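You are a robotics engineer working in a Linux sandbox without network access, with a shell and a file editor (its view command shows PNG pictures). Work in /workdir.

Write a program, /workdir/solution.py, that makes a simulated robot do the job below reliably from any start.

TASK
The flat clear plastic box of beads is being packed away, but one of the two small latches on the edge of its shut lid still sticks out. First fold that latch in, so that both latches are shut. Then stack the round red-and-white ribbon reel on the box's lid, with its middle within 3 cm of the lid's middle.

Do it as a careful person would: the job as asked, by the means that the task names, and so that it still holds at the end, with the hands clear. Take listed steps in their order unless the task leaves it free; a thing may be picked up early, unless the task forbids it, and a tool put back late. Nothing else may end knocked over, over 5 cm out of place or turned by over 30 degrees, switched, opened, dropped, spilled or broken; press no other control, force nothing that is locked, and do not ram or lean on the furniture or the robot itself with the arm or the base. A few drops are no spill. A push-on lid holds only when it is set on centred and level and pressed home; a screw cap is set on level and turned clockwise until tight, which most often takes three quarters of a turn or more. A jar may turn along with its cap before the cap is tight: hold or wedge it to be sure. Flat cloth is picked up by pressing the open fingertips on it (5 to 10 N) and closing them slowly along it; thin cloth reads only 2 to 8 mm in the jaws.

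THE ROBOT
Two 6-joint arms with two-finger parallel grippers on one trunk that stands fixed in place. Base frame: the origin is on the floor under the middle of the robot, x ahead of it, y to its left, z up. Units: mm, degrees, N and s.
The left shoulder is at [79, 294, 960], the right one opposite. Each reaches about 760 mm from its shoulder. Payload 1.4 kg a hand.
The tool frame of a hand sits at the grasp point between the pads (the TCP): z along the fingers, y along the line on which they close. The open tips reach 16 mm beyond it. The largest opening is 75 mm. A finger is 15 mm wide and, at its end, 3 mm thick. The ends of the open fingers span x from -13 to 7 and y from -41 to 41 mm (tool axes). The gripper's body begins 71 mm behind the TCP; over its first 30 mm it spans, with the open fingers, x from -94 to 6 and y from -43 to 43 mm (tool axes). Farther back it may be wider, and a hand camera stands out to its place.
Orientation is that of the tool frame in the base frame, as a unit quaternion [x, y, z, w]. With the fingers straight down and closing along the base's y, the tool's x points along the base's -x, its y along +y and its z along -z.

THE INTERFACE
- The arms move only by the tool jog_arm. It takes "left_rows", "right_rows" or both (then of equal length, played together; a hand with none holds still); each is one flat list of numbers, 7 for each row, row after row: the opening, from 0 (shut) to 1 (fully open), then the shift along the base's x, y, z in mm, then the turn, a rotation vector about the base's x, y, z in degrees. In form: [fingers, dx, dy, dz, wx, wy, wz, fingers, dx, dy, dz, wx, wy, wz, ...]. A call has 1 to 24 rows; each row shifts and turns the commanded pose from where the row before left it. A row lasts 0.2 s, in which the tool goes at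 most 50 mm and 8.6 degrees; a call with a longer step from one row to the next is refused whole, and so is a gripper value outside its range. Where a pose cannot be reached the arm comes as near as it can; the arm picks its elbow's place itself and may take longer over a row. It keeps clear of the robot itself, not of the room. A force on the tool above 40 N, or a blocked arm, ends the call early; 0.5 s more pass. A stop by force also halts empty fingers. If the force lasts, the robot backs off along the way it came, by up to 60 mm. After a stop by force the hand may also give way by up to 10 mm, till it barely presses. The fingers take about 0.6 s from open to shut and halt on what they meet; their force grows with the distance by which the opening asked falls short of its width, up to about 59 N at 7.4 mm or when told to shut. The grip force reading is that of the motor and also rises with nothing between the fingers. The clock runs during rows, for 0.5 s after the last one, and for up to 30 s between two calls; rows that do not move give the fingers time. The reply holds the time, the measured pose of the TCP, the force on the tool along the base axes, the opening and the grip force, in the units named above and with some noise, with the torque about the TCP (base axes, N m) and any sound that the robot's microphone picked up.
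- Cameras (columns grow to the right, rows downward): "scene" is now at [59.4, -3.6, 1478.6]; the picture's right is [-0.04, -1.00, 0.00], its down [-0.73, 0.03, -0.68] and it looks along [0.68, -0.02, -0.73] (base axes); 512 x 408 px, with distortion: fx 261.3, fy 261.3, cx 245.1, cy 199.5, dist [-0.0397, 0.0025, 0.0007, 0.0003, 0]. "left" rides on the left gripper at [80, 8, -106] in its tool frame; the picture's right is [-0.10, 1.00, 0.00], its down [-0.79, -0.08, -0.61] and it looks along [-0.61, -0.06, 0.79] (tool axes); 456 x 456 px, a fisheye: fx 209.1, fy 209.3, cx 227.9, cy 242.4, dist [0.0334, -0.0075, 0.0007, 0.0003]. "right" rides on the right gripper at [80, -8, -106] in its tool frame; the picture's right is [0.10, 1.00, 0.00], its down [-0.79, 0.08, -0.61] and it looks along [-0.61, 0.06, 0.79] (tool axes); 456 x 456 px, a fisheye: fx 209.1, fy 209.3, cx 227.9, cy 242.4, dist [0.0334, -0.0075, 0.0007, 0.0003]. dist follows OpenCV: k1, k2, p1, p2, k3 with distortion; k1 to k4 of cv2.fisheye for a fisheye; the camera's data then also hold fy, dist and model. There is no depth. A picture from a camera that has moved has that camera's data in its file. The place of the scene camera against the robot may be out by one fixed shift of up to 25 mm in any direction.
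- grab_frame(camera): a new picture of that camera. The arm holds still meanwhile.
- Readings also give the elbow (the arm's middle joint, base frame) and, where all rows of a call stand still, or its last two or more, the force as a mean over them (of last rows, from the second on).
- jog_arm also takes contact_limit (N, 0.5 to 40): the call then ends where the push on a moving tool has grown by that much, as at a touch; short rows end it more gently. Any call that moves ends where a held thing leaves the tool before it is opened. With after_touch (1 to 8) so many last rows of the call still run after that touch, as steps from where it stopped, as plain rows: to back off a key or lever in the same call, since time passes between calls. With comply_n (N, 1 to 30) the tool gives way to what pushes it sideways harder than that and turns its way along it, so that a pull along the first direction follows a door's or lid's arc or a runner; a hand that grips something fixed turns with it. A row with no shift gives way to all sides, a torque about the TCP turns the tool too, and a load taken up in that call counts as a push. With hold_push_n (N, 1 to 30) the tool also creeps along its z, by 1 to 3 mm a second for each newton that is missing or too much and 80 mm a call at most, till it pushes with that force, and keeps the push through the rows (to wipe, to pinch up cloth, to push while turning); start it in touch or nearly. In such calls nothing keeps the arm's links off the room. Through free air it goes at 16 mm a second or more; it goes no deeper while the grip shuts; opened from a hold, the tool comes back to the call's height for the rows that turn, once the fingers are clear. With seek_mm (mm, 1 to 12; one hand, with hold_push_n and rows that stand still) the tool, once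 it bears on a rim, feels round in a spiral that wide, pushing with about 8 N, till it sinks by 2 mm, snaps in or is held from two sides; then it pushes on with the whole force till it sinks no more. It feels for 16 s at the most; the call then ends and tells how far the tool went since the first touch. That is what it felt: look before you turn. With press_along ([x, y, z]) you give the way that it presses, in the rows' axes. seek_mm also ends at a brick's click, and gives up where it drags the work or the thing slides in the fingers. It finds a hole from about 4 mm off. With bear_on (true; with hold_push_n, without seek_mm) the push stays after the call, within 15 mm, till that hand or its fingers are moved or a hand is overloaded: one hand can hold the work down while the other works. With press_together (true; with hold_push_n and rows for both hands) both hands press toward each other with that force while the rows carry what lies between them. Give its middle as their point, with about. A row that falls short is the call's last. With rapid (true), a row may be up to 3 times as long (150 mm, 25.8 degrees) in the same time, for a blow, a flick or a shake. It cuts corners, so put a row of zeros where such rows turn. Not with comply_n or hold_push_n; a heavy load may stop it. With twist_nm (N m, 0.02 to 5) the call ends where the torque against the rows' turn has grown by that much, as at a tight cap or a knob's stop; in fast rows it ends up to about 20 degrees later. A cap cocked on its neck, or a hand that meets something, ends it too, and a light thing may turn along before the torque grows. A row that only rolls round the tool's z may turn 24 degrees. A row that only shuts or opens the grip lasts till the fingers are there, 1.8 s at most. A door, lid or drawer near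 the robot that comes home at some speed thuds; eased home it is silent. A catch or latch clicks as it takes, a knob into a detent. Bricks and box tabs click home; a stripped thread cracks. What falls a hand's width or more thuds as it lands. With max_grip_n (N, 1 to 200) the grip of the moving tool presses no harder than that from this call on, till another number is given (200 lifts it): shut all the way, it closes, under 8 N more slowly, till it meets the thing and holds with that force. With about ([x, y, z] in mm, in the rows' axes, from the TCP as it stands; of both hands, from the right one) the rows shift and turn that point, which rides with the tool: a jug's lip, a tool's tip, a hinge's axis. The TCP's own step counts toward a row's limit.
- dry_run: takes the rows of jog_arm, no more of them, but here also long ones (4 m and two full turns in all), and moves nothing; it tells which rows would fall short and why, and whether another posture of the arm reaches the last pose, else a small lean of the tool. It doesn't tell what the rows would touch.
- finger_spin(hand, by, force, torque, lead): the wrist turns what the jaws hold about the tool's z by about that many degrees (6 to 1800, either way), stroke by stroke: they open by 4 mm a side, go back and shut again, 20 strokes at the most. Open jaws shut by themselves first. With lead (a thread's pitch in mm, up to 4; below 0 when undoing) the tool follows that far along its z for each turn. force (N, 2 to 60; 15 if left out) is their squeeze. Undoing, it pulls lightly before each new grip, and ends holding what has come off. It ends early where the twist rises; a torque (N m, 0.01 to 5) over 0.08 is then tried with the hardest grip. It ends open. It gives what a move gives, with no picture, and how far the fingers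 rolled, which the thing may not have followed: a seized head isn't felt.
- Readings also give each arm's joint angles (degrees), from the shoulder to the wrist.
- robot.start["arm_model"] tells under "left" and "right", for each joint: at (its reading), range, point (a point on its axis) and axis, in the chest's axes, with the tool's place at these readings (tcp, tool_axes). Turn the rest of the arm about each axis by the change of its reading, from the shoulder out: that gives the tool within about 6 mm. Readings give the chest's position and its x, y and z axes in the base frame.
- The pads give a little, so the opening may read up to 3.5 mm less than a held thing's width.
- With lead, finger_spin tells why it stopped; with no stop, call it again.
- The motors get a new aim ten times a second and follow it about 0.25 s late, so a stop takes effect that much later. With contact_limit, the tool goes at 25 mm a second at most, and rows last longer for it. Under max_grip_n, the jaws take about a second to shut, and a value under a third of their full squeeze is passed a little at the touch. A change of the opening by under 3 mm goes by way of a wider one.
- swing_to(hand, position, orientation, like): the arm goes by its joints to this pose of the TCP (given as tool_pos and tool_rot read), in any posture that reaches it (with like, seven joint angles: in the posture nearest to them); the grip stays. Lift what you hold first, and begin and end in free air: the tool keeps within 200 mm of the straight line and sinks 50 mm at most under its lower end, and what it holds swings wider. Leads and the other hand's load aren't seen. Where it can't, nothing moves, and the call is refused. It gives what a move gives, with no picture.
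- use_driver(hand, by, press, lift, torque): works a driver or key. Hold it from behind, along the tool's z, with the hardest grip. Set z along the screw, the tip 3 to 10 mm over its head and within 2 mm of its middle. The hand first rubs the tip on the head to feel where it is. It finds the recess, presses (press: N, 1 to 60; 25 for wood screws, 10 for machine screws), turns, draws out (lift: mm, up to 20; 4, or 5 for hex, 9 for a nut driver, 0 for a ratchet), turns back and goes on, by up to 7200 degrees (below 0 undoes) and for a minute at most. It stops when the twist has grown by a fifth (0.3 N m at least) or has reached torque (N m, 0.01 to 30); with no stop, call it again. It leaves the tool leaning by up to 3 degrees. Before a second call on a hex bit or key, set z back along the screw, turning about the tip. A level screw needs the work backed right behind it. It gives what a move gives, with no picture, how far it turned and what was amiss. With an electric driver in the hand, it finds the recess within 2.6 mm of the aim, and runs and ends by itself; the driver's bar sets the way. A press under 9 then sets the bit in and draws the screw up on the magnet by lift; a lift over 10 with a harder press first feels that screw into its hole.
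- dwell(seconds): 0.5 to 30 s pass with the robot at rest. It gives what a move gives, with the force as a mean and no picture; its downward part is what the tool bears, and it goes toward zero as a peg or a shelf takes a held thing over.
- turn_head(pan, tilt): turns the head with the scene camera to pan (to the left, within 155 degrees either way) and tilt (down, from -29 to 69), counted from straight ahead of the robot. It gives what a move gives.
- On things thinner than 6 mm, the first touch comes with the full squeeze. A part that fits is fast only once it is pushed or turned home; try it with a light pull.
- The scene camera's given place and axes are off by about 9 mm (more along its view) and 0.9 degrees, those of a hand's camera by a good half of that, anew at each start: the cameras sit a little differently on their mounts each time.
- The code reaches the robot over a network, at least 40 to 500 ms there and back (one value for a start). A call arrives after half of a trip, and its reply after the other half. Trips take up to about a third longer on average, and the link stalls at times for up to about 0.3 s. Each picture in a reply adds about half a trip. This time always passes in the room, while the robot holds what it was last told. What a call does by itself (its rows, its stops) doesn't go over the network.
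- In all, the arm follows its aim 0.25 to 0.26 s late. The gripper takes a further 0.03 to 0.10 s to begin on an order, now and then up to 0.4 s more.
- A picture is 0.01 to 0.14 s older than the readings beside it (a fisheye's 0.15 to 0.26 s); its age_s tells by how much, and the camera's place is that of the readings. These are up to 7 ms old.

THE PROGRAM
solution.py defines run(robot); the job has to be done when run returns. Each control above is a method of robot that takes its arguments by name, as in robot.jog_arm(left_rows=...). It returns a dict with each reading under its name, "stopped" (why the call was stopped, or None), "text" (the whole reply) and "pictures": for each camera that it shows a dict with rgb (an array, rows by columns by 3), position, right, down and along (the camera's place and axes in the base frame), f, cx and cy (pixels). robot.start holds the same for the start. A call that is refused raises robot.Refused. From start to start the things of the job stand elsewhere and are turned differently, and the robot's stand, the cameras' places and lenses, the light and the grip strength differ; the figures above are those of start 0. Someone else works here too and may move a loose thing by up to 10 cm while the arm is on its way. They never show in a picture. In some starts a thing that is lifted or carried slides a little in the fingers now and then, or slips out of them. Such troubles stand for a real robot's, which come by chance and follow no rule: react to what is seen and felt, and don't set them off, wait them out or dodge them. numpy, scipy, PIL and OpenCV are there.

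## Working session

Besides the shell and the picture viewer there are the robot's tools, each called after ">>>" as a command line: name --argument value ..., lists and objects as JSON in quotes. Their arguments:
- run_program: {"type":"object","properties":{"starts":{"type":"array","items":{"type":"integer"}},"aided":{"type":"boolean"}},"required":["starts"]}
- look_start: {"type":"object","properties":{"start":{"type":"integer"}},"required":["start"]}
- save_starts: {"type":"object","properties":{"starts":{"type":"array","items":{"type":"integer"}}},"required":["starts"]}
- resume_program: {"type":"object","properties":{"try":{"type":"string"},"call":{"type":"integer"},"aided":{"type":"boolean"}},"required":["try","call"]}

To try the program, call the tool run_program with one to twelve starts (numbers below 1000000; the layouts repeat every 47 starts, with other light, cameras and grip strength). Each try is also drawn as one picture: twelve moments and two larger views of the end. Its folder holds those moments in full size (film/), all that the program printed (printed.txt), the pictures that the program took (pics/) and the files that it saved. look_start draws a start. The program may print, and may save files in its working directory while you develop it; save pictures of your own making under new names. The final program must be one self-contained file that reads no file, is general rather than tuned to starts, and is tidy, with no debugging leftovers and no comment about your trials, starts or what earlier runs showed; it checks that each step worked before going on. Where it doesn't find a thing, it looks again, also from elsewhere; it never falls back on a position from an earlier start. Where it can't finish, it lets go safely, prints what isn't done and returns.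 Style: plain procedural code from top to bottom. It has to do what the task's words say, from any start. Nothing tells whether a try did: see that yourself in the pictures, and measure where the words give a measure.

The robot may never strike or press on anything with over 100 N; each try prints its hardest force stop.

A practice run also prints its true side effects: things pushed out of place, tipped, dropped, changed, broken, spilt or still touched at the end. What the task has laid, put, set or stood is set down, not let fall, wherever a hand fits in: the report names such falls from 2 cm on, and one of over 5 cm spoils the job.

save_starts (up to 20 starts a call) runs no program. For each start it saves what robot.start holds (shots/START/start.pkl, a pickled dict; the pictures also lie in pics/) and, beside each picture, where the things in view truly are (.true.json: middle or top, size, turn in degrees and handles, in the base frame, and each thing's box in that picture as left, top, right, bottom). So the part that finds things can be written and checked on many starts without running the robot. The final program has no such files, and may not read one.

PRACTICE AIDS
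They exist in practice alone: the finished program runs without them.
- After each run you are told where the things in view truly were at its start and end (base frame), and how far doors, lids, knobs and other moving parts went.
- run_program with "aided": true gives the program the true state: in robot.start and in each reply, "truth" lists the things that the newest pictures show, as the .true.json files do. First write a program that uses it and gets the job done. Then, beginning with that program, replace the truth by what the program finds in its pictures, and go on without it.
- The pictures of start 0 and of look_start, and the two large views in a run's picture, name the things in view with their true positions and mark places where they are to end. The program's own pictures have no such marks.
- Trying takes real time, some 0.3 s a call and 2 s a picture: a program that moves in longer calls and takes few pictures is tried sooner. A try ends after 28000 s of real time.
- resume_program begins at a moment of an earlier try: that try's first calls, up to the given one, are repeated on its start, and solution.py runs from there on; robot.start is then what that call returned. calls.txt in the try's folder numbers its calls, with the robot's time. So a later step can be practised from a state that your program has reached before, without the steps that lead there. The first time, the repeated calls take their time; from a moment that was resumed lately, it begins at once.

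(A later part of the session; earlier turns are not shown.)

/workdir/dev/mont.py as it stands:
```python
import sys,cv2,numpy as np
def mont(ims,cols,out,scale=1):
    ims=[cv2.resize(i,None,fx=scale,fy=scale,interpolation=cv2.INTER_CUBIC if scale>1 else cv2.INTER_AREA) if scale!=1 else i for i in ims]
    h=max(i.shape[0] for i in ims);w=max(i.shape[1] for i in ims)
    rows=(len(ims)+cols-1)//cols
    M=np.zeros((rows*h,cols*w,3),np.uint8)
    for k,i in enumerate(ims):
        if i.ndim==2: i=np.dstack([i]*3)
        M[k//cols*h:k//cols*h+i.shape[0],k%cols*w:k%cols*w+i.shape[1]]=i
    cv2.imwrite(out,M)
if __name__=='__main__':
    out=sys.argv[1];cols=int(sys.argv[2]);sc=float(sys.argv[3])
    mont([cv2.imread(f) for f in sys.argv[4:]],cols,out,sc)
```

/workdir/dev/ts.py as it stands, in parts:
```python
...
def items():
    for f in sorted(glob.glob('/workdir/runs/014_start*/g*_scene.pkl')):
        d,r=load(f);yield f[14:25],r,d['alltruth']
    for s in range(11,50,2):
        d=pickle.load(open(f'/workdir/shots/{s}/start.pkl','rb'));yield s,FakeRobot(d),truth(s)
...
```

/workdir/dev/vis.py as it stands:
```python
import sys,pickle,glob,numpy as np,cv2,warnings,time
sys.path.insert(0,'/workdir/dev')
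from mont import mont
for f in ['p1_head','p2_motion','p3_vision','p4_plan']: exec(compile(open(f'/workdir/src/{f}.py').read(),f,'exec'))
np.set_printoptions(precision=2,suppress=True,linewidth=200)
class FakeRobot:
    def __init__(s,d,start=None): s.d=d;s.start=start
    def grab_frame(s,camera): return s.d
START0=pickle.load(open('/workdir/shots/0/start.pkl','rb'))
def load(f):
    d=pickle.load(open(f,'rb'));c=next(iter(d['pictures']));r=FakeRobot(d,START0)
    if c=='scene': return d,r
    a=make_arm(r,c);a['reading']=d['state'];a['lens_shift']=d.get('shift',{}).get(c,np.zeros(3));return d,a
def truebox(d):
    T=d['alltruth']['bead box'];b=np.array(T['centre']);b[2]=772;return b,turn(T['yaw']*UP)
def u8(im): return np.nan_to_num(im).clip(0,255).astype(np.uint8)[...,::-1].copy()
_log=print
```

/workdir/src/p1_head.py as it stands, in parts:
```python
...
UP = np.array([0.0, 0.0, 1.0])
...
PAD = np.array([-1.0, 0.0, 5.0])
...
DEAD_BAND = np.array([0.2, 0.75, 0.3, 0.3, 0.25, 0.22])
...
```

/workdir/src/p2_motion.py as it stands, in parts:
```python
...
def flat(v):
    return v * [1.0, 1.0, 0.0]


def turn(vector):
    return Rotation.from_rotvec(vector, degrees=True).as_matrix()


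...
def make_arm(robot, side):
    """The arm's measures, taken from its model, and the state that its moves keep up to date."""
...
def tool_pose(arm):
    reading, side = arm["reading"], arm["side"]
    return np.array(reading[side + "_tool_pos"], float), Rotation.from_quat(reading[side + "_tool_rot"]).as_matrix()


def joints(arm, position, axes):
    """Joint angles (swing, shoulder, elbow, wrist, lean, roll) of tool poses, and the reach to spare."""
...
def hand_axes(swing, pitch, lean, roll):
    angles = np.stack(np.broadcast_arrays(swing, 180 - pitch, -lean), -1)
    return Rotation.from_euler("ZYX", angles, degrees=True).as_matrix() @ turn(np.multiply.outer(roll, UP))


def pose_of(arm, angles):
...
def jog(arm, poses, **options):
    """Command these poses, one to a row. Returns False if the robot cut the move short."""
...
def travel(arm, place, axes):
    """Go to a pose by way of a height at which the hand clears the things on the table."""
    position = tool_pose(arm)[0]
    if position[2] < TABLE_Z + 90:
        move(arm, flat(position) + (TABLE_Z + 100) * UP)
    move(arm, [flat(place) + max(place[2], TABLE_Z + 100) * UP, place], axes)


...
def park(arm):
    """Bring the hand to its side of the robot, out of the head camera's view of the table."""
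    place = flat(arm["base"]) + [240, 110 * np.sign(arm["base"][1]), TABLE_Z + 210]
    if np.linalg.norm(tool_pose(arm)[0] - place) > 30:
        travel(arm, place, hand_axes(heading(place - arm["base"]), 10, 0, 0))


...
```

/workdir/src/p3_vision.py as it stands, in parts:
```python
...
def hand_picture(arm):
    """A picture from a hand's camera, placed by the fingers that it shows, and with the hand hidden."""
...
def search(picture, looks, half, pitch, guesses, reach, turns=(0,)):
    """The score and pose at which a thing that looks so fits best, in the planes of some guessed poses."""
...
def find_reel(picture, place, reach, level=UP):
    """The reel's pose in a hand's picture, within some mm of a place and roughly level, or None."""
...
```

```bash
cd /workdir; for s in 8 34; do echo == $s; grep -E '^PUSH|missed|^DISPL|^LATCHES|replanned|GRAB scene|park>travel' runs/016_start$s/dev.log | grep -v GRAB | sed -E 's/^[0-9]+ [0-9.]+ ([lr]) .*\| [^ ]+ (\[[^]]*\]) ([-0-9.]+) .*/   -> \1 \2 \3/' | uniq | cut -c1-110 | awk '/^PUSH|^DISP|^LATCH/{printf "\n"} {printf "%s ", $0}' | sed -E 's/([0-9]\.[0-9])[0-9]+/\1/g; s/  +/ /g'; done
```

```text
== 8
 -> l [572.0, 190.0, 760.0] -108.0 -> r [572.0, 190.0, 760.0] -108.0 
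LATCHES [ 1. -0.1] None 
PUSH (-76+64.5j) 1j [ 0. -40. 0.] replanned 116.0 33.8 missed [ 1.3 -3.7 -4.1] -> l [550.0, 193.0, 760.0] -99.0 
PUSH (93+48j) (1+0j) [ -0. -25. 0.] replanned 24.5 -8.2 missed [ 1.6 -2.2 1.8] -> l [551.0, 212.0, 760.0] -96.0 
PUSH (76-64.5j) (-0-1j) [ -5.1 -14.1 0. ] replanned 25.0 -4.0 missed [-0.2 -0.8 2.5] -> l [556.0, 212.0, 760.0] -93.0 
PUSH (76-64.5j) (-0-1j) [ 0. -15. 0.] replanned 24.1 -3.6 missed [-0.4 -0.2 2.4] -> l [564.0, 213.0, 760.0] -90.0 
PUSH (-76+64.5j) 1j [ 0. -80. 0.] replanned 92.1 24.6 missed [-0. -4.9 -8.1] -> l [520.0, 202.0, 760.0] -72.0 replanned 44.5 7.9 -> l [520.0, 202.0, 760.0] -71.0 
LATCHES [-0.4 -0.2] True 
DISPLACED (-53.0+9.7j) 37.0 
PUSH (76+64.5j) 1j [ 0. -25. 0.] replanned 72.5 12.4 missed [-1.5 -4.9 -5.3] -> l [507.0, 203.0, 760.0] -76.0 
DISPLACED (-67.8+8.6j) 30.9 
PUSH (-76-64.5j) (-0-1j) [ 0. -80. 0.] replanned 23.5 -4.9 missed [-1.1 -0.4 0.9] -> l [555.0, 201.0, 760.0] -96.0 
DISPLACED (-18.8+11.8j) 12.4 
PUSH (-76-64.5j) (-0-1j) [ 0. -40. 0.] replanned 27.3 -4.9 missed [ 0.6 -0.9 3.4] -> l [579.0, 191.0, 760.0] -106.0 
DISPLACED (5.1-0.1j) 1.5 -> r [579.0, 191.0, 760.0] -106.0 == 34
 -> l [672.0, 117.0, 760.0] -131.0 -> r [672.0, 117.0, 760.0] -131.0 
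LATCHES [1. 0.2] None 
PUSH (-76-64.5j) (-0-1j) [-27.4 -75.2 0. ] replanned 40.6 -10.6 missed [-0.6 -2.6 4.2] -> l [700.0, 78.0, 760.0] -150.0 
PUSH (-76-64.5j) (-0-1j) [-20.5 -56.4 0. ] replanned 54.4 -12.3 missed [-3.9 -2.5 3.2] -> l [711.0, 46.0, 760.0] -164.0 
PUSH (76+64.5j) 1j [ 0. -80. 0.] replanned 43.2 -5.4 missed [-0.7 -4.1 4.4] -> r [711.0, 95.0, 760.0] 178.0 
PUSH (-26-64.5j) (-0-1j) [-20.5 -56.4 0. ] replanned 52.0 -4.6 missed [ 0.5 -3.7 4.3] -> l [703.0, 49.0, 760.0] -178.0 
PUSH 64.5j 1j [ 13.7 -37.6 0. ] replanned 56.9 -8.6 missed [ 1.9 -3.3 1.4] -> r [697.0, 77.0, 760.0] 179.0 
PUSH (76+64.5j) 1j [ 5.1 -14.1 0. ] replanned 37.8 -8.2 missed [-2. 0.8 1.6] -> r [697.0, 83.0, 760.0] 176.0 
PUSH (-26-64.5j) (-0-1j) [-27.4 -75.2 0. ] replanned 49.2 -6.0 missed [-1.6 -0.4 -0.7] -> l [668.0, 18.0, 760.0] 175.0 replanned 53.5 -5.6 -> r [668.0, 18.0, 760.0] 175.0 
LATCHES [0.2 0.4] True 
DISPLACED (-2.9-97.9j) -53.0 
PUSH (-26+64.5j) 1j [ 0. -60. 0.] -> l [668.0, 18.0, 760.0] 175.0 replanned 56.1 -10.5 missed [ 2.4 -6.4 2.2] -> r [664.0, 59.0, 760.0] -175.0 
DISPLACED (-8.9-55.9j) -44.5 
PUSH (76-64.5j) (-0-1j) [ -5.1 -14.1 0. ] replanned 17.0 -3.6 missed [ 2.1 -1.2 0.5] -> l [664.0, 53.0, 760.0] -173.0 
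DISPLACED (-5.9-61.4j) -41.4 
PUSH (76-64.5j) (-0-1j) [ -5.1 -14.1 0. ] replanned 18.7 -4.9 missed [ 1.8 -1.5 3.9] -> l [665.0, 49.0, 760.0] -171.0 
DISPLACED (-5.9-67.4j) -40.0 
PUSH (76-64.5j) (-0-1j) [ -5.1 -14.1 0. ] replanned 18.7 -4.7 missed [ 1.5 -1.1 2. ] -> l [666.0, 44.0, 760.0] -168.0 
DISPLACED (-5.9-73.4j) -36.9 
PUSH (-26+64.5j) 1j [ 27.4 -75.2 0. ] replanned 54.3 -5.0 missed [ 2.5 -4.5 -0.2] -> r [631.0, 104.0, 760.0] -165.0 
DISPLACED (-41.0-15.7j) -34.5 
PUSH (-26+64.5j) 1j [ 0. -60. 0.] replanned 63.4 -4.8 missed [ 3.2 -6.3 -0.7] -> r [611.0, 145.0, 760.0] -156.0 
DISPLACED (-61.8+26.1j) -24.5 
PUSH (76-64.5j) (-0-1j) [ 0. -60. 0.] replanned 18.0 -3.5 missed [ 3.8 -0.7 3.8] -> l [634.0, 116.0, 760.0] -142.0 
DISPLACED (-38.9-1.9j) -9.9 
PUSH (93+0j) (1+0j) [ -5.1 -14.1 0. ] replanned 18.5 -5.4 missed [-0.4 -3.5 1.7] -> l [637.0, 118.0, 760.0] -141.0 -> r [637.0, 118.0, 760.0] -141.0 
```

```bash
cd /workdir; cat > dev/pushfit.py <<'E'
import re,sys,glob,numpy as np
from scipy.optimize import least_squares
D=[]
for f in sys.argv[1:]:
    last=None;cur=None
    for l in open(f):
        m=re.search(r'\| \S+ \[([-\d.]+), ([-\d.]+), [-\d.]+\] ([-\d.]+)',l)
        if m: last=(complex(float(m[1]),float(m[2])),np.exp(1j*np.radians(float(m[3]))))
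        if l.startswith('PUSH'):
            p=l.split();st=[float(v) for v in l[l.index('[')+1:l.index(']')].split()]
            cur=[complex(p[1]),complex(p[2]),complex(st[0],st[1])*complex(p[2])/1j,last]
        if 'missed' in l and cur:
            ms=[float(v) for v in l[l.index('[')+1:l.index(']')].split()]
            b=cur[3];D.append((*cur[:3],(last[0]-b[0])/b[1],last[1]/b[1],ms));cur=None
def model(spot,facing,stroke,c,lost,mu):
    way=stroke/abs(stroke);n=int(abs(stroke)-lost+1);ds=(abs(stroke)-lost)/n;place=0;d=1;tip=spot
    for k in range(n):
        r=(tip-place);rv=np.array([-r.imag,r.real]);M=np.eye(2)+np.outer(rv,rv)/c**2
        f=complex(*np.linalg.solve(M,[way.real,way.imag]));inn=-facing*d
        a=np.angle(f/inn)
        if abs(a)>mu:
            f=inn*np.exp(1j*np.sign(a)*mu);v=complex(*(M@[f.real,f.imag]));f*=(way/inn).real/(v/inn).real
        place+=f*ds;d*=np.exp(1j*ds*(rv@[f.real,f.imag])/c**2);tip+=way*ds
    return place,d
def res(x,show=False):
    R=[]
    for spot,facing,stroke,sh,sp,ms in D:
        p,d=model(spot,facing,stroke,*x);e=(sh-p)/(-facing);R+=[e.real,e.imag,1.7*np.angle(sp/d,deg=True)]
        if show: print(spot,np.round(stroke/-facing),'got',np.round(sh/-facing),round(np.angle(sp,deg=True)),'model',np.round(p/-facing),round(np.angle(d,deg=True)))
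    return R
for mu in (.2,.35,.5,1.2):
    r=least_squares(lambda x:res([*x,mu]),[100,4],loss='soft_l1',f_scale=3);print(mu,r.x,r.cost)
res([*r.x,1.2],True)
E
python3 dev/pushfit.py runs/016_start8/dev.log runs/016_start34/dev.log
```

```text
0.2 [92.06160354  7.59528605] 213.38577285208555
0.35 [90.62097763  8.1317701 ] 276.99909615019567
0.5 [91.36756482  8.22086476] 339.8577215742572
1.2 [93.26280893  8.22688602] 366.67931122180147
(-76+64.5j) (40+0j) got (22+4j) 9 model (21+8j) 8
(93+48j) (25-0j) got (19+2j) 4 model (15+4j) 2
(76-64.5j) (14-5j) got (5+1j) 3 model (4-0j) 2
(76-64.5j) (15+0j) got (8+1j) 3 model (5+2j) 2
(-76+64.5j) (80+0j) got (44+11j) 18 model (44+17j) 19
(76+64.5j) (25+0j) got (12-5j) -5 model (11-4j) -4
(-76-64.5j) (80+0j) got (46-14j) -20 model (44-17j) -19
(-76-64.5j) (40+0j) got (25-7j) -10 model (21-8j) -8
(-76-64.5j) (75-27j) got (47-11j) -19 model (49-37j) -13
(-76-64.5j) (56-20j) got (33-6j) -14 model (36-27j) -9
(76+64.5j) (80+0j) got (47-14j) -18 model (44-17j) -19
(-26-64.5j) (56-20j) got (45-6j) 4 model (48-18j) -1
64.5j (38+14j) got (28+5j) -3 model (30+7j) -3
(76+64.5j) (14+5j) got (6+0j) -3 model (4+0j) -2
(-26-64.5j) (75-27j) got (67-24j) -1 model (67-26j) -1
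(-26+64.5j) (60+0j) got (40+8j) 10 model (48+7j) 6
(76-64.5j) (14-5j) got (5-0j) 2 model (4-0j) 2
(76-64.5j) (14-5j) got (4+1j) 2 model (4-0j) 2
(76-64.5j) (14-5j) got (5+0j) 3 model (4-0j) 2
(-26+64.5j) (75+27j) got (66+22j) 3 model (67+26j) 1
(-26+64.5j) (60+0j) got (45+9j) 9 model (48+7j) 6
(76-64.5j) (60+0j) got (36+9j) 14 model (33+13j) 13
(93+0j) (14-5j) got (4-0j) 1 model (6-1j) 1
```

```bash
cd /workdir; python3 dev/cam.py /tmp/a.png 3 2 100,130,360,330 runs/016_start4/g148_left.pkl runs/016_start4/g150_left.pkl runs/016_start4/g152_left.pkl runs/016_start13/g029_left.pkl
```

```text
(no output)
```

View /tmp/a.png

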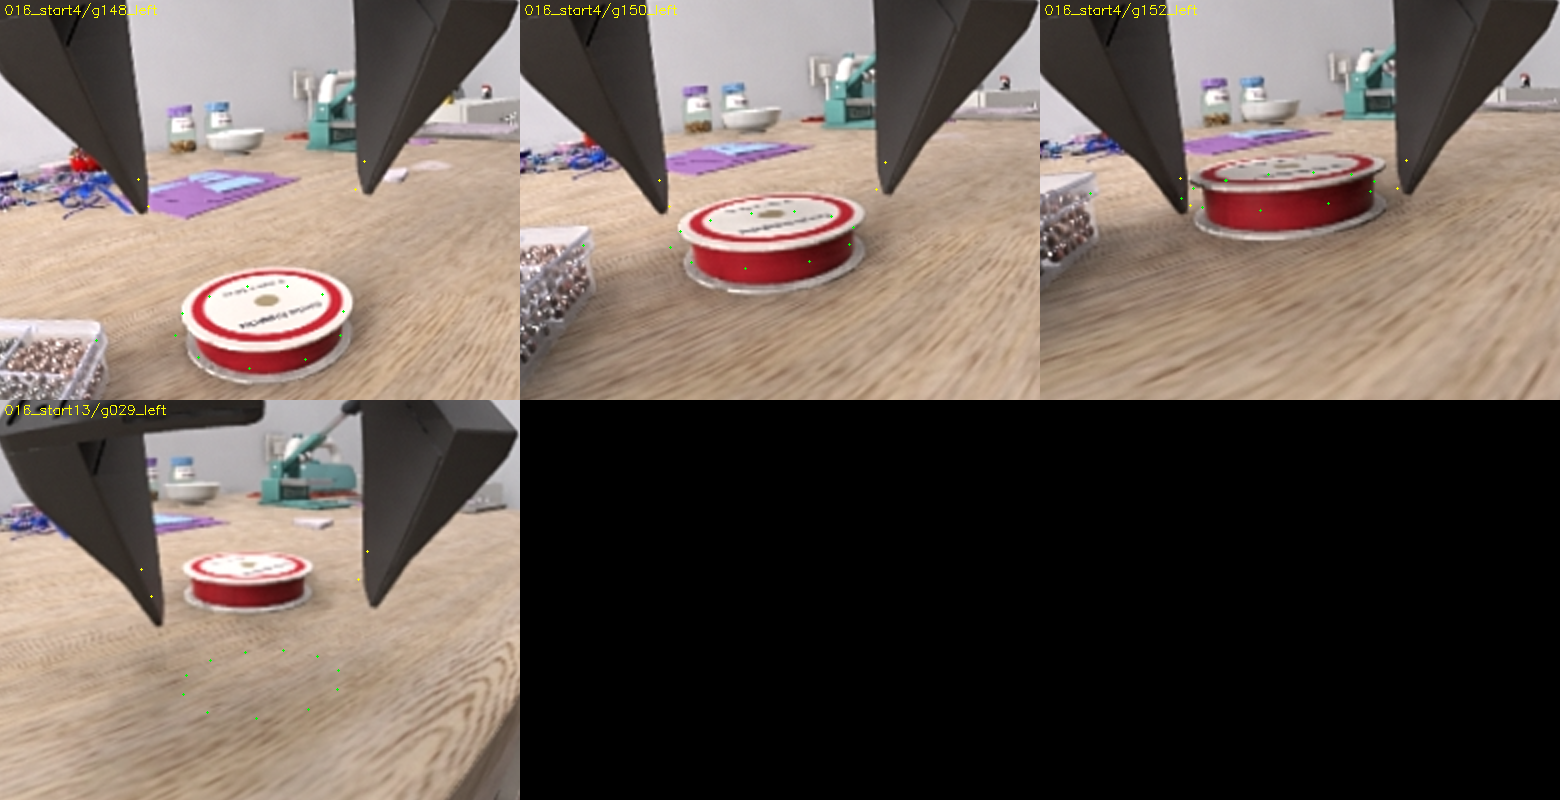

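```bash
cd /workdir/dev; cat > /tmp/t.py <<'E'
from vis import *
for n in (27,29):
    d,a=load(f'/workdir/runs/016_start13/g0{n}_left.pkl');a['clarity']=1;p=hand_picture(a);t,R=tool_pose(a)
    print(t,joints(a,t,R),d['state']['left_joint angles'],(p['position']-t)@R,p['axes'].T@R,p.get('age_s'),p['f'],p['cy'],d['alltruth']['ribbon reel'],{k:v for k,v in d.items() if k not in('pictures','state','alltruth')})
g=np.array([552,-130,766.])
print(find_reel(p,g,90))
print(find_reel(p,g+[30,-30,10],90))
E
PYTHONPATH=. python3 /tmp/t.py | cut -c1-900; sed -n 27,31p ../runs/016_start13/calls.txt | cut -c1-300
```

```text
27 45.3 s grab_frame
28 48.8 s jog_arm
29 49.0 s grab_frame
30 50.7 s jog_arm
31 53.0 s jog_armTraceback (most recent call last):
  File "/tmp/t.py", line 1, in <module>
    from vis import *
  File "/workdir/dev/vis.py", line 1, in <module>
    import sys,pickle,glob,numpy as np,cv2,warnings,time
ModuleNotFoundError: No module named 'cv2'
```

```bash
cd /workdir/dev; echo $PYTHONPATH; cp /tmp/t.py t.py; python3 t.py | cut -c1-900
```

```text
[725.5 102.3 864.3] (array([-16.56,  17.1 , -15.97,  52.23,   0.1 ,  -0.29]), np.float64(1.5161983535939498)) [16.5, 75.8, 0.0, 23.8, 27.0, 90.1, 0.3] [  81.58   12.41 -111.81] [[-0.1   1.    0.  ]
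 [-0.79 -0.08 -0.61]
 [-0.61 -0.06  0.79]] 0.215 209.1 242.4 {'name': 'ribbon reel', 'centre': [552.0, -130.0, 758.0], 'size': [72.0, 72.0, 16.0], 'yaw': 94.0, 'tilt': 0, 'foot_top_z': [750.0, 766.0]} {'stopped': None, 'text': 'taken', 'taken': '', 'who': 'stack_reel>carry_reel>hand_picture', 'shift': {'left': array([ 1.3,  4.7, -6. ]), 'right': array([-0.9, -3.1, -1.4])}}
[ 522.2 -102.1  826. ] (array([-40.94,  33.96, -51.71,  61.32,  -0.39,   0.26]), np.float64(51.64516176431067)) [40.9, 55.9, 0.0, 65.8, 14.7, 89.6, -0.4] [  82.72   13.26 -112.21] [[-0.1   1.    0.  ]
 [-0.79 -0.08 -0.61]
 [-0.6  -0.06  0.8 ]] 0.221 209.1 242.4 {'name': 'ribbon reel', 'centre': [552.0, -130.0, 758.0], 'size': [72.0, 72.0, 16.0], 'yaw': 94.0, 'tilt': 0, 'foot_top_z': [750.0, 766.0]} {'stopped': None, 'text': 'taken', 'taken': '', 'who': 'stack_reel>carry_reel>pick_reel>hand_picture', 'shift': {'left': array([ 0. ,  4.5, -6.3]), 'right': array([-0.9, -3.1, -1.4])}}
  reel score 0.82 rest 0.14 [ 593.89 -160.84  814.21] [-7.26  0.57] [ 0.78  0.3  -5.16]
(array([ 593.89, -160.84,  814.21]), array([[ 0.69, -0.71, -0.13],
       [ 0.72,  0.69,  0.01],
       [ 0.08, -0.1 ,  0.99]]))
  reel score 0.86 rest 0.16 [ 596.26 -162.64  813.94] [-6.83  0.93] [-0.8   1.38 -1.87]
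(array([ 596.26, -162.64,  813.94]), array([[ 0.69, -0.71, -0.12],
       [ 0.72,  0.69,  0.02],
       [ 0.07, -0.1 ,  0.99]]))
```

```bash
cd /workdir; r=runs/016_start13; python3 dev/cam.py /tmp/a.png 3 1.1 0,0,456,456 $r/g025_left.pkl $r/g027_left.pkl $r/g029_left.pkl $r/g035_left.pkl $r/g056_left.pkl $r/g070_left.pkl; ls $r/film
```

```text
00_0s.png
01_13s.png
02_35s.png
03_51s.png
04_64s.png
05_75s.png
06_87s.png
07_99s.png
08_111s.png
09_138s.png
10_154s.png
11_166s.png
```

View /tmp/a.png

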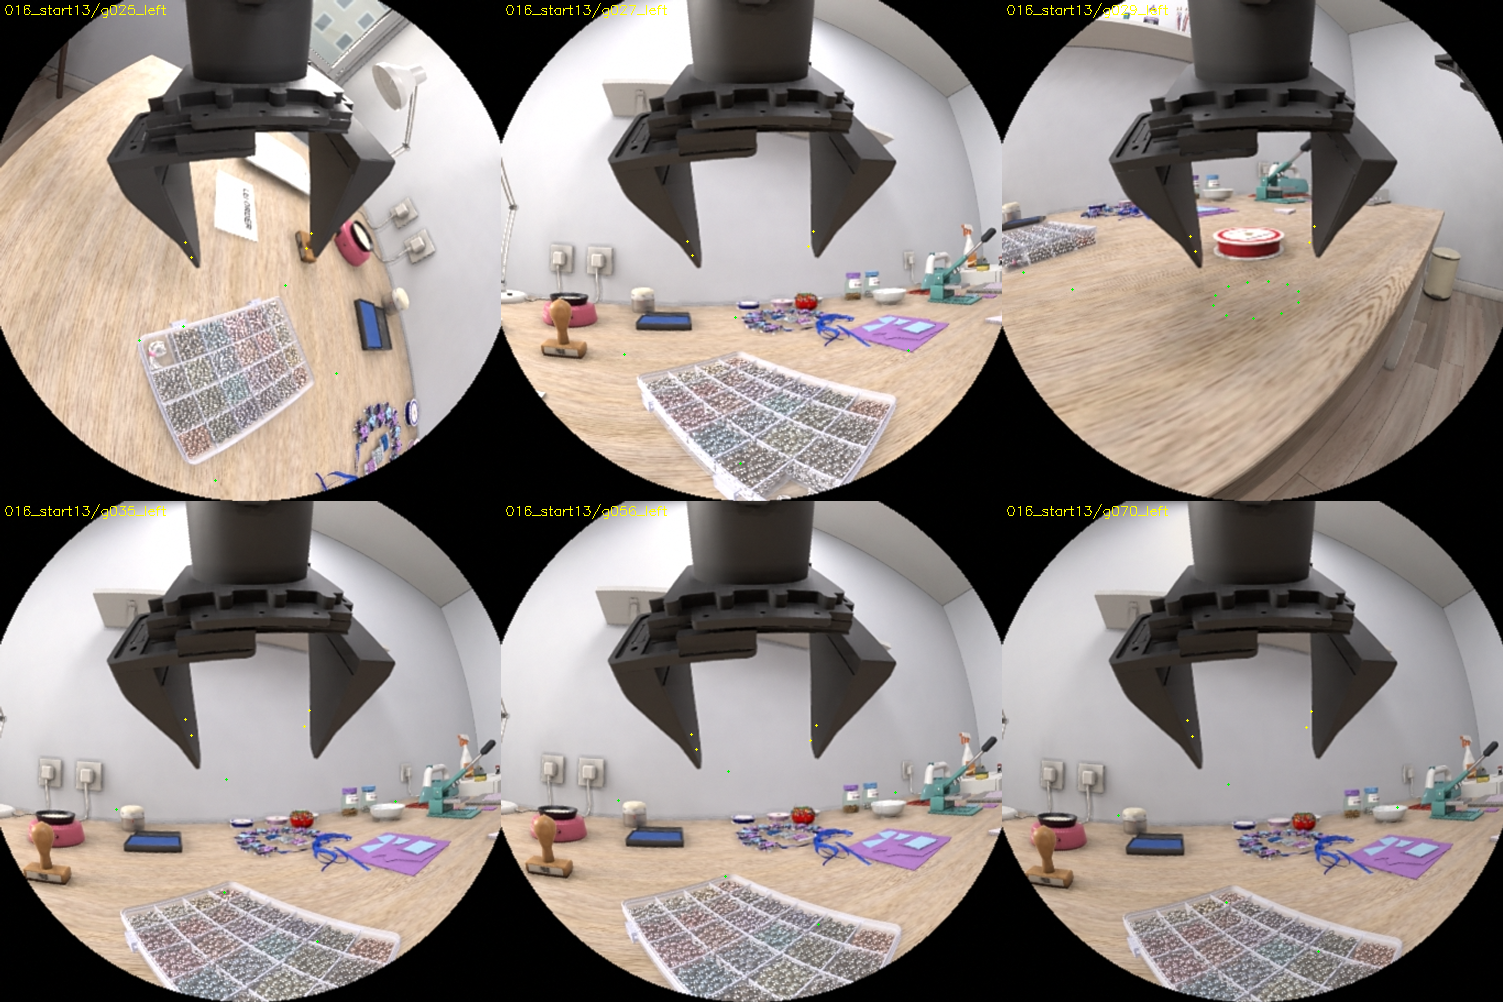

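```bash
cd /workdir; cat src/p1_head.py src/p2_motion.py src/p3_vision.py src/p4_plan.py > solution.py; cat >> solution.py <<'E'
def run(robot):
    for k in range(5):
        r = robot.dwell(seconds=0.5)
        print(r['time'], r['left_tool_pos'], r['left_joint angles'], r['left_ft_force'])
        robot.grab_frame(camera='left')
    r = robot.dwell(seconds=5)
    print(r['time'], r['left_tool_pos'], r['left_joint angles'], r['left_ft_force'])
    robot.grab_frame(camera='left')
E
cat dev/wrap.py >> solution.py
```

```text
(no output)
```

>>> resume_program --try "016_start13" --call 34 --aided true

```text
start 13: the program ran to its end; ended at 78 s after 12 calls; force stops 0; side effects: none; picture: runs/017_start13/film.png
truly, at the start (base frame, mm): ribbon reel middle [552.0, -130.0, 758.0], turned 94.0 degrees; bead box middle [740.0, 101.0, 760.0], turned 27.0 degrees
truly, at the end (base frame, mm): left bead box latch middle [665.0, 137.0, 767.0], turned to -0.0 degrees (shut 0.0, open 70.0); ribbon reel middle [552.0, -130.0, 758.0], turned 94.0 degrees; bead box middle [740.0, 101.0, 760.0], turned 27.0 degrees; bead box lid middle [740.0, 100.0, 772.0], turned to -0.0 degrees (shut 0.0, open 184.0); elastic cord hank middle [652.0, 103.0, 755.0], turned 52.0 degrees; right bead box latch middle [755.0, 183.0, 767.0], turned to -0.0 degrees (shut 0.0, open 70.0); index card middle [730.0, 350.0, 751.0], turned -85.0 degrees; rubber stamp middle [880.0, 320.0, 789.0], turned -82.0 degrees; sheer ribbon middle [926.0, -87.0, 763.0], its own corners [[881.0, -60.0, 763.0], [885.0, -90.0, 766.0], [976.0, -115.0, 762.0], [910.0, -64.0, 764.0]], 100% lying open; sheer ribbon middle [905.0, -114.0, 760.0], its own corners [[833.0, -110.0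, 750.0], [832.0, -117.0, 750.0], [975.0, -119.0, 762.0], [957.0, -110.0, 764.0]], 100% lying open; satin ribbon middle [925.0, -100.0, 756.0], its own corners [[888.0, -87.0, 757.0], [890.0, -118.0, 757.0], [975.0, -113.0, 752.0], [942.0, -86.0, 758.0]], 100% lying open; felt flower middle [994.0, -21.0, 754.0], turned to 0.2 degrees (shut 0.0, open 55.0); felt flower middle [1029.0, -2.0, 755.0], turned to 0.0 degrees (shut 0.0, open 55.0); felt offcut middle [840.0, -223.0, 753.0], its own corners [[771.0, -139.0, 751.0], [796.0, -314.0, 751.0], [913.0, -298.0, 754.0], [874.0, -127.0, 753.0]], 100% lying open; felt offcut middle [829.0, -222.0, 754.0], its own corners [[790.0, -188.0, 753.0], [788.0, -288.0, 753.0], [862.0, -290.0, 755.0], [861.0, -148.0, 755.0]], 100% lying open; felt offcut middle [821.0, -236.0, 758.0], its own corners [[806.0, -204.0, 757.0], [804.0, -266.0, 757.0], [843.0, -268.0, 758.0], [839.0, -208.0, 758.0]], 100% lying open
truly, parts that move: bead box lid turns from 0 (shut) to 184 (open) degrees: -0 at the start, -0 to 0.1 on the way, -0 at the end; felt flower turns from 0 (shut) to 55 (open) degrees: 0.2 at the start, 0.2 to 0.2 on the way, 0.2 at the end; felt flower turns from 0 (shut) to 55 (open) degrees: 0 at the start, 0 to 0 on the way, 0 at the end; felt flower turns from 0 (shut) to 55 (open) degrees: 0 at the start, 0 to 0 on the way, 0 at the end; right bead box latch turns from 0 (shut) to 70 (open) degrees: -0 at the start, -0 to -0 on the way, -0 at the end; left bead box latch turns from 0 (shut) to 70 (open) degrees: -0 at the start, -0 to -0 on the way, -0 at the end
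65.1 [720.7, 99.5, 843.5] [16.8, 77.9, 0.0, 23.1, 27.5, 89.6, -0.3] [11.0, -3.3, -0.5]
66.7 [719.4, 99.9, 840.2] [16.8, 77.8, 0.0, 23.6, 27.6, 89.6, -0.3] [9.2, -3.3, -1.7]
68.4 [719.3, 99.9, 840.2] [16.8, 77.8, 0.0, 23.6, 27.6, 89.6, -0.3] [9.7, -2.2, -2.2]
70.1 [719.3, 99.9, 840.3] [16.8, 77.8, 0.0, 23.7, 27.5, 89.6, -0.3] [8.4, -2.8, -0.8]
71.7 [719.3, 99.9, 840.4] [16.8, 77.8, 0.0, 23.7, 27.5, 89.6, -0.3] [9.9, -2.6, -1.9]
77.8 [719.3, 99.9, 840.7] [16.8, 77.7, 0.0, 23.8, 27.5, 89.6, -0.3] [9.2, -2.3, -1.4]
```

```bash
cd /workdir; r=runs/017_start13; python3 dev/cam.py /tmp/a.png 3 0.9 0,200,456,456 $r/g*_left.pkl
```

```text
(no output)
```

View /tmp/a.png

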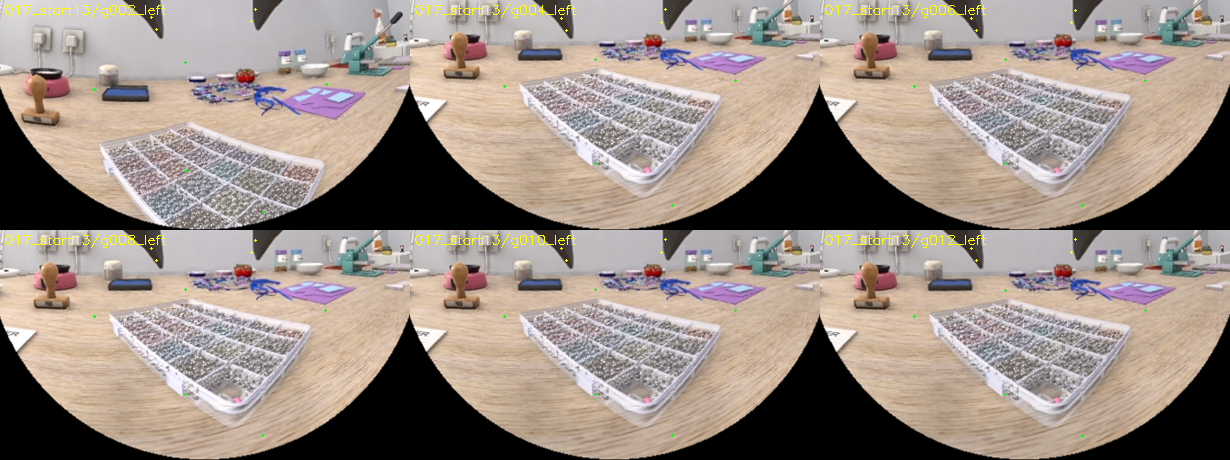

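```bash
cd /workdir; cat src/p1_head.py src/p2_motion.py src/p3_vision.py src/p4_plan.py > solution.py; cat >> solution.py <<'E'
move0 = move
def move1(arm, places, axes=None, step=30.0):
    position, present = tool_pose(arm)
    axes = present if axes is None else axes
    angles = joints(arm, position, present)[0]
    poses = []
    for place in np.atleast_2d(places):
        change = joints(arm, place, axes)[0] - angles
        arm["lead"] = np.where(abs(change) > 0.06, DEAD_BAND * np.sign(change), arm["lead"])
        count = int(1.5 * max(np.linalg.norm(place - position) / step, abs(change).max() / 7)) + 1
        for share in np.sin(np.arange(1, count + 1) / count * np.pi / 2) ** 2:
            on_way, turned = pose_of(arm, angles + share * change)
            on_way[2] = position[2] + share * (place[2] - position[2])
            poses.append(pose_of(arm, joints(arm, on_way + arm["trim"], turned)[0] + arm["lead"]))
        position, angles = place, angles + change
    return jog(arm, poses)
def run(robot):
    global move
    import pickle
    if 'arm_model' not in robot.start: robot.start['arm_model'] = AM
    arm = make_arm(robot, 'left')
    axes = hand_axes(-16.5, 53, 0, 0)
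    for move in move0, move1:
        travel(arm, np.array([727, 101, 858.]) - axes @ PAD, axes)
        for k in range(12):
            robot.grab_frame(camera='left')
        r = robot.dwell(seconds=0.5); arm['reading'] = r
        print(r['time'], r['left_tool_pos'])
        park(arm)
E
python3 - <<'E' >> solution.py
import pickle
print('AM =',pickle.load(open('/workdir/shots/13/start.pkl','rb'))['arm_model'])
E
cat dev/wrap.py >> solution.py
```

```text
(no output)
```

>>> resume_program --try "016_start13" --call 33 --aided true

```text
start 13: the program ran to its end; ended at 93 s after 32 calls; force stops 0; side effects: none; picture: runs/018_start13/film.png
truly, at the start (base frame, mm): ribbon reel middle [552.0, -130.0, 758.0], turned 94.0 degrees; bead box middle [740.0, 101.0, 760.0], turned 27.0 degrees
truly, at the end (base frame, mm): left bead box latch middle [665.0, 137.0, 767.0], turned to -0.0 degrees (shut 0.0, open 70.0); ribbon reel middle [552.0, -130.0, 758.0], turned 94.0 degrees; bead box middle [740.0, 101.0, 760.0], turned 27.0 degrees
truly, parts that move: bead box lid turns from 0 (shut) to 184 (open) degrees: -0 at the start, -0 to 0.1 on the way, -0 at the end; felt flower turns from 0 (shut) to 55 (open) degrees: 0.2 at the start, 0.2 to 0.2 on the way, 0.2 at the end; felt flower turns from 0 (shut) to 55 (open) degrees: 0 at the start, 0 to 0 on the way, 0 at the end; felt flower turns from 0 (shut) to 55 (open) degrees: 0 at the start, 0 to 0 on the way, 0 at the end; left bead box latch turns from 0 (shut) to 70 (open) degrees: -0 at the start, -0 to -0 on the way, -0 at the end; right bead box latch turns from 0 (shut) to 70 (open) degrees: -0 at the start, -0 to -0 on the way, -0 at the end
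68.5 [718.2, 98.4, 852.9]
86.1 [719.1, 102.0, 860.1]
```

```bash
cd /workdir/dev; cat > t.py <<'E'
from vis import *
r=sys.argv[1];out=[]
for f in sorted(glob.glob(r+'/g*_left.pkl')):
    im=np.array(pickle.load(open(f,'rb'))['pictures']['left']['rgb'],float)
    m=(im[...,0]>120)&(im[...,1]<50)&(im[...,2]<50);m[:,:230]=0;m[:,330:]=0
    y,x=np.nonzero(m);out.append('%s:%.0f,%.0f'%(f[-12:-9],x.mean(),y.mean()) if len(x) else f[-12:-9]+':-')
print(*out)
E
python3 t.py ../runs/018_start13; tail -32 ../runs/018_start13/calls.txt | awk '{printf "%s ", $2}'; grep -v GRAB ../runs/018_start13/dev.log | cut -c1-100
```

```text
002:- 003:- 004:- 005:- 006:- 007:- 008:- 009:- 010:- 011:- 012:- 013:- 018:- 019:- 020:- 021:- 022:- 023:- 024:- 025:- 026:- 027:- 028:- 029:-
62.8 63.0 63.3 63.7 64.0 64.4 64.8 65.2 65.5 65.9 66.3 66.7 67.2 68.5 73.1 78.8 80.4 80.7 81.1 81.5 81.8 82.2 82.5 82.9 83.3 83.7 84.0 84.4 84.7 86.1 91.7 93.2 1 62.8 l travel [718.2, 98.0, 854.7] F [11.3, -3.5, 0.9] o 75.2 0.1 | None [740.0, 101.0, 760.0] 27.
15 73.1 l park>travel [296.4, 408.6, 962.9] F [3.3, -0.4, -0.9] o 75.2 0.0 | -0.0 [740.0, 101.0, 760
16 78.8 l travel>move1 [720.2, 117.3, 873.3] F [11.3, -3.0, 0.7] o 75.2 0.1 | -0.0 [740.0, 101.0, 76
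17 80.4 l travel>move1 [719.3, 102.2, 860.4] F [0.2, 0.0, 0.7] o 75.2 0.0 | -0.0 [740.0, 101.0, 760.
31 91.7 l park>travel>move1 [314.3, 408.7, 959.3] F [5.3, 2.0, 1.9] o 75.2 0.1 | -0.0 [740.0, 101.0,
32 93.2 l park>travel>move1 [297.5, 408.0, 962.8] F [1.9, 1.3, 1.5] o 75.2 0.1 | -0.0 [740.0, 101.0,
```

```bash
cd /workdir/dev; sed -i 's/m\[:,:230\]=0;m\[:,330:\]=0/m[:,:140]=0;m[:,220:]=0/' t.py; python3 t.py ../runs/018_start13; python3 t.py ../runs/017_start13; python3 t.py ../runs/016_start13
```

```text
002:184,172 003:184,178 004:185,189 005:186,198 006:186,200 007:187,200 008:187,200 009:186,200 010:186,200 011:186,200 012:187,200 013:186,200 018:182,196 019:181,196 020:182,196 021:182,196 022:182,196 023:182,196 024:182,196 025:182,196 026:182,196 027:182,196 028:182,196 029:181,196
002:183,168 004:185,208 006:185,208 008:185,207 010:186,208 012:186,208
002:- 008:- 010:- 012:- 025:- 027:178,179 029:- 035:182,164 039:182,168 043:183,166 047:182,164 052:182,168 056:182,168 061:182,162 066:182,166 070:182,162
```

```bash
cd /workdir; ls runs/017_start13/film runs/018_start13/film | tr '\n' ' '; python3 - <<'E'
import cv2,glob,numpy as np
fs=['runs/016_start13/film/04_64s.png','runs/016_start13/film/05_75s.png']+sorted(glob.glob('runs/017_start13/film/*'))[-1:]
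ims=[cv2.imread(f) for f in fs];print([i.shape for i in ims])
cv2.imwrite('/tmp/a.png',np.hstack([cv2.resize(i,(520,int(520*i.shape[0]/i.shape[1]))) for i in ims]))
E
```

```text
runs/017_start13/film: 00_0s.png 01_6s.png 02_13s.png 03_26s.png 04_35s.png 05_40s.png 06_45s.png 07_51s.png 08_58s.png 09_70s.png 10_78s.png 11_78s.png  runs/018_start13/film: 00_0s.png 01_6s.png 02_20s.png 03_26s.png 04_40s.png 05_45s.png 06_58s.png 07_58s.png 08_68s.png 09_79s.png 10_92s.png 11_93s.png [(400, 640, 3), (400, 640, 3), (400, 640, 3)]
```

View /tmp/a.png

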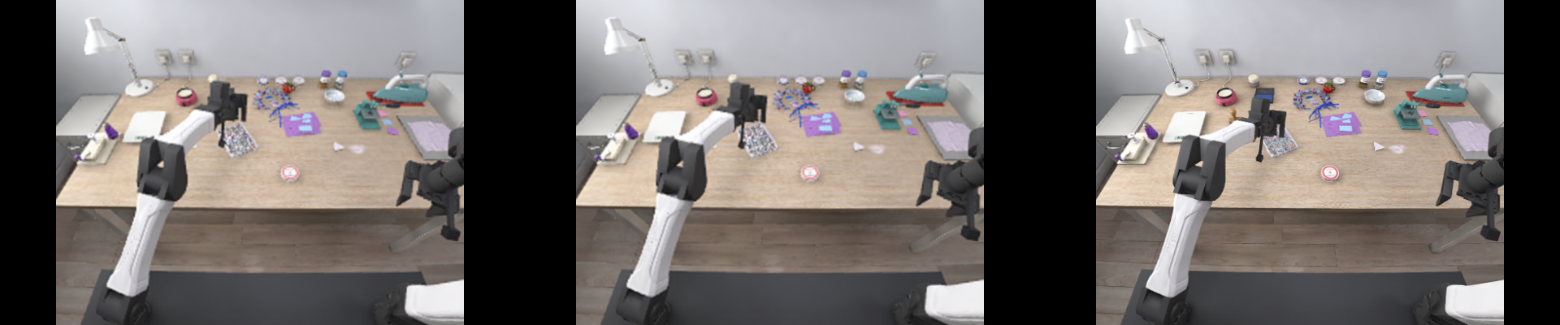

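```bash
cd /workdir; cat src/p1_head.py src/p2_motion.py src/p3_vision.py src/p4_plan.py > solution.py; cat >> solution.py <<'E'
def mv(arm, place, axes, ease, rate, step=30):
    position, present = tool_pose(arm)
    angles = joints(arm, position, present)[0]
    poses = []
    change = joints(arm, place, axes)[0] - angles
    arm["lead"] = np.where(abs(change) > 0.06, DEAD_BAND * np.sign(change), arm["lead"])
    count = int((1.5 if ease else 1) * max(np.linalg.norm(place - position) / step, abs(change).max() / rate)) + 1
    sh = np.arange(1, count + 1) / count
    for share in np.sin(sh * np.pi / 2) ** 2 if ease else sh:
        on_way, turned = pose_of(arm, angles + share * change)
        on_way[2] = position[2] + share * (place[2] - position[2])
        poses.append(pose_of(arm, joints(arm, on_way + arm["trim"], turned)[0] + arm["lead"]))
    jog(arm, poses)
    return count, change
def run(robot):
    if 'arm_model' not in robot.start: robot.start['arm_model'] = AM
    arm = make_arm(robot, 'left')
    axes = hand_axes(-16.5, 45, 0, 0)
    at = lambda r: flat(arm['base']) + turn(-16.5 * UP) @ [r, 0, 860.]
    mv(arm, at(450), axes, True, 4)
    for ease, rate in (False, 7), (True, 7), (True, 3.5):
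        for r in 600, 690, 600, 450, 690, 450:
            n, ch = mv(arm, at(r), axes, ease, rate, rate * 30 / 7)
            ims = [np.array(robot.grab_frame(camera='left')['pictures']['left']['rgb'], np.float32).mean(-1) for k in range(4)]
            z = arm['reading']['left_tool_pos'][2]
            arm['reading'] = robot.dwell(seconds=2)
            last = np.array(robot.grab_frame(camera='left')['pictures']['left']['rgb'], np.float32).mean(-1)
            d = [cv2.minMaxLoc(cv2.matchTemplate(i[130:300, 340:450], last[180:250, 355:435], cv2.TM_CCOEFF_NORMED))[3][1] - 50 for i in ims]
            print(ease, rate, r, n, ch[1:4].round(), d, z, arm['reading']['left_tool_pos'][2])
    park(arm)
E
python3 - <<'E' >> solution.py
import pickle
print('AM =',pickle.load(open('/workdir/shots/13/start.pkl','rb'))['arm_model'])
E
```

```text
(no output)
```

>>> resume_program --try "016_start13" --call 33 --aided true

```text
start 13: the program ran to its end; ended at 225 s after 131 calls; force stops 0; side effects: none; picture: runs/019_start13/film.png
truly, at the start (base frame, mm): ribbon reel middle [552.0, -130.0, 758.0], turned 94.0 degrees; bead box middle [740.0, 101.0, 760.0], turned 27.0 degrees
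truly, at the end (base frame, mm): left bead box latch middle [665.0, 137.0, 767.0], turned to -0.0 degrees (shut 0.0, open 70.0); ribbon reel middle [552.0, -130.0, 758.0], turned 94.0 degrees; bead box middle [740.0, 101.0, 760.0], turned 27.0 degrees
truly, parts that move: bead box lid turns from 0 (shut) to 184 (open) degrees: -0 at the start, -0 to -0 on the way, -0 at the end; felt flower turns from 0 (shut) to 55 (open) degrees: 0.2 at the start, 0.2 to 0.2 on the way, 0.2 at the end; felt flower turns from 0 (shut) to 55 (open) degrees: 0 at the start, 0 to 0 on the way, 0 at the end; left bead box latch turns from 0 (shut) to 70 (open) degrees: -0 at the start, -0 to -0 on the way, -0 at the end; right bead box latch turns from 0 (shut) to 70 (open) degrees: -0 at the start, -0 to -0 on the way, -0 at the end; felt flower turns from 0 (shut) to 55 (open) degrees: 0.2 at the start, 0.2 to 0.2 on the way, 0.2 at the end; kitchen scale tare button slides from 0 (shut) to 2 (open) mm: -0 at the start, -0 to -0 on the way, -0 at the end; felt flower turns from 0 (shut) to 55 (open) degrees: 0 at the start, 0 to 0 on the way, 0 at the end
False 7 600 8 [-30.  50. -19.] [0, 0, 0, 0] 859.5 859.8
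False 7 690 7 [-23.  43. -19.] [-25, -18, -7, 0] 851.8 851.8
False 7 600 6 [ 21. -40.  20.] [28, 24, 12, 3] 853.3 854.3
False 7 450 7 [ 29. -47.  19.] [0, 0, 0, 0] 862.6 862.4
False 7 690 13 [-53.  91. -38.] [-27, -20, -8, 0] 849.5 851.7
False 7 450 13 [ 51. -88.  39.] [1, 1, 0, 0] 858.0 854.8
True 7 600 11 [-30.  51. -19.] [0, 0, 0, 0] 858.9 859.0
True 7 690 10 [-23.  43. -19.] [-25, -13, -3, 0] 858.0 854.6
True 7 600 9 [ 22. -41.  21.] [13, 3, 1, 0] 851.9 852.3
True 7 450 11 [ 29. -47.  20.] [0, 0, 0, 0] 861.9 861.8
True 7 690 20 [-53.  91. -38.] [-19, -7, 0, 0] 864.2 860.0
True 7 450 20 [ 51. -90.  40.] [0, 0, 0, 0] 862.7 862.5
True 3.5 600 22 [-30.  49. -18.] [0, 0, 0, 0] 859.6 859.1
True 3.5 690 19 [-23.  42. -19.] [0, 0, 0, 0] 856.7 855.6
True 3.5 600 17 [ 20. -38.  19.] [0, 0, 0, 0] 859.0 858.7
True 3.5 450 21 [ 30. -49.  20.] [0, 0, 0, 0] 861.9 861.8
True 3.5 690 40 [-53.  91. -38.] [0, 0, 0, 0] 862.3 861.8
True 3.5 450 39 [ 51. -90.  39.] [0, 0, 0, 0] 862.1 862.0
```

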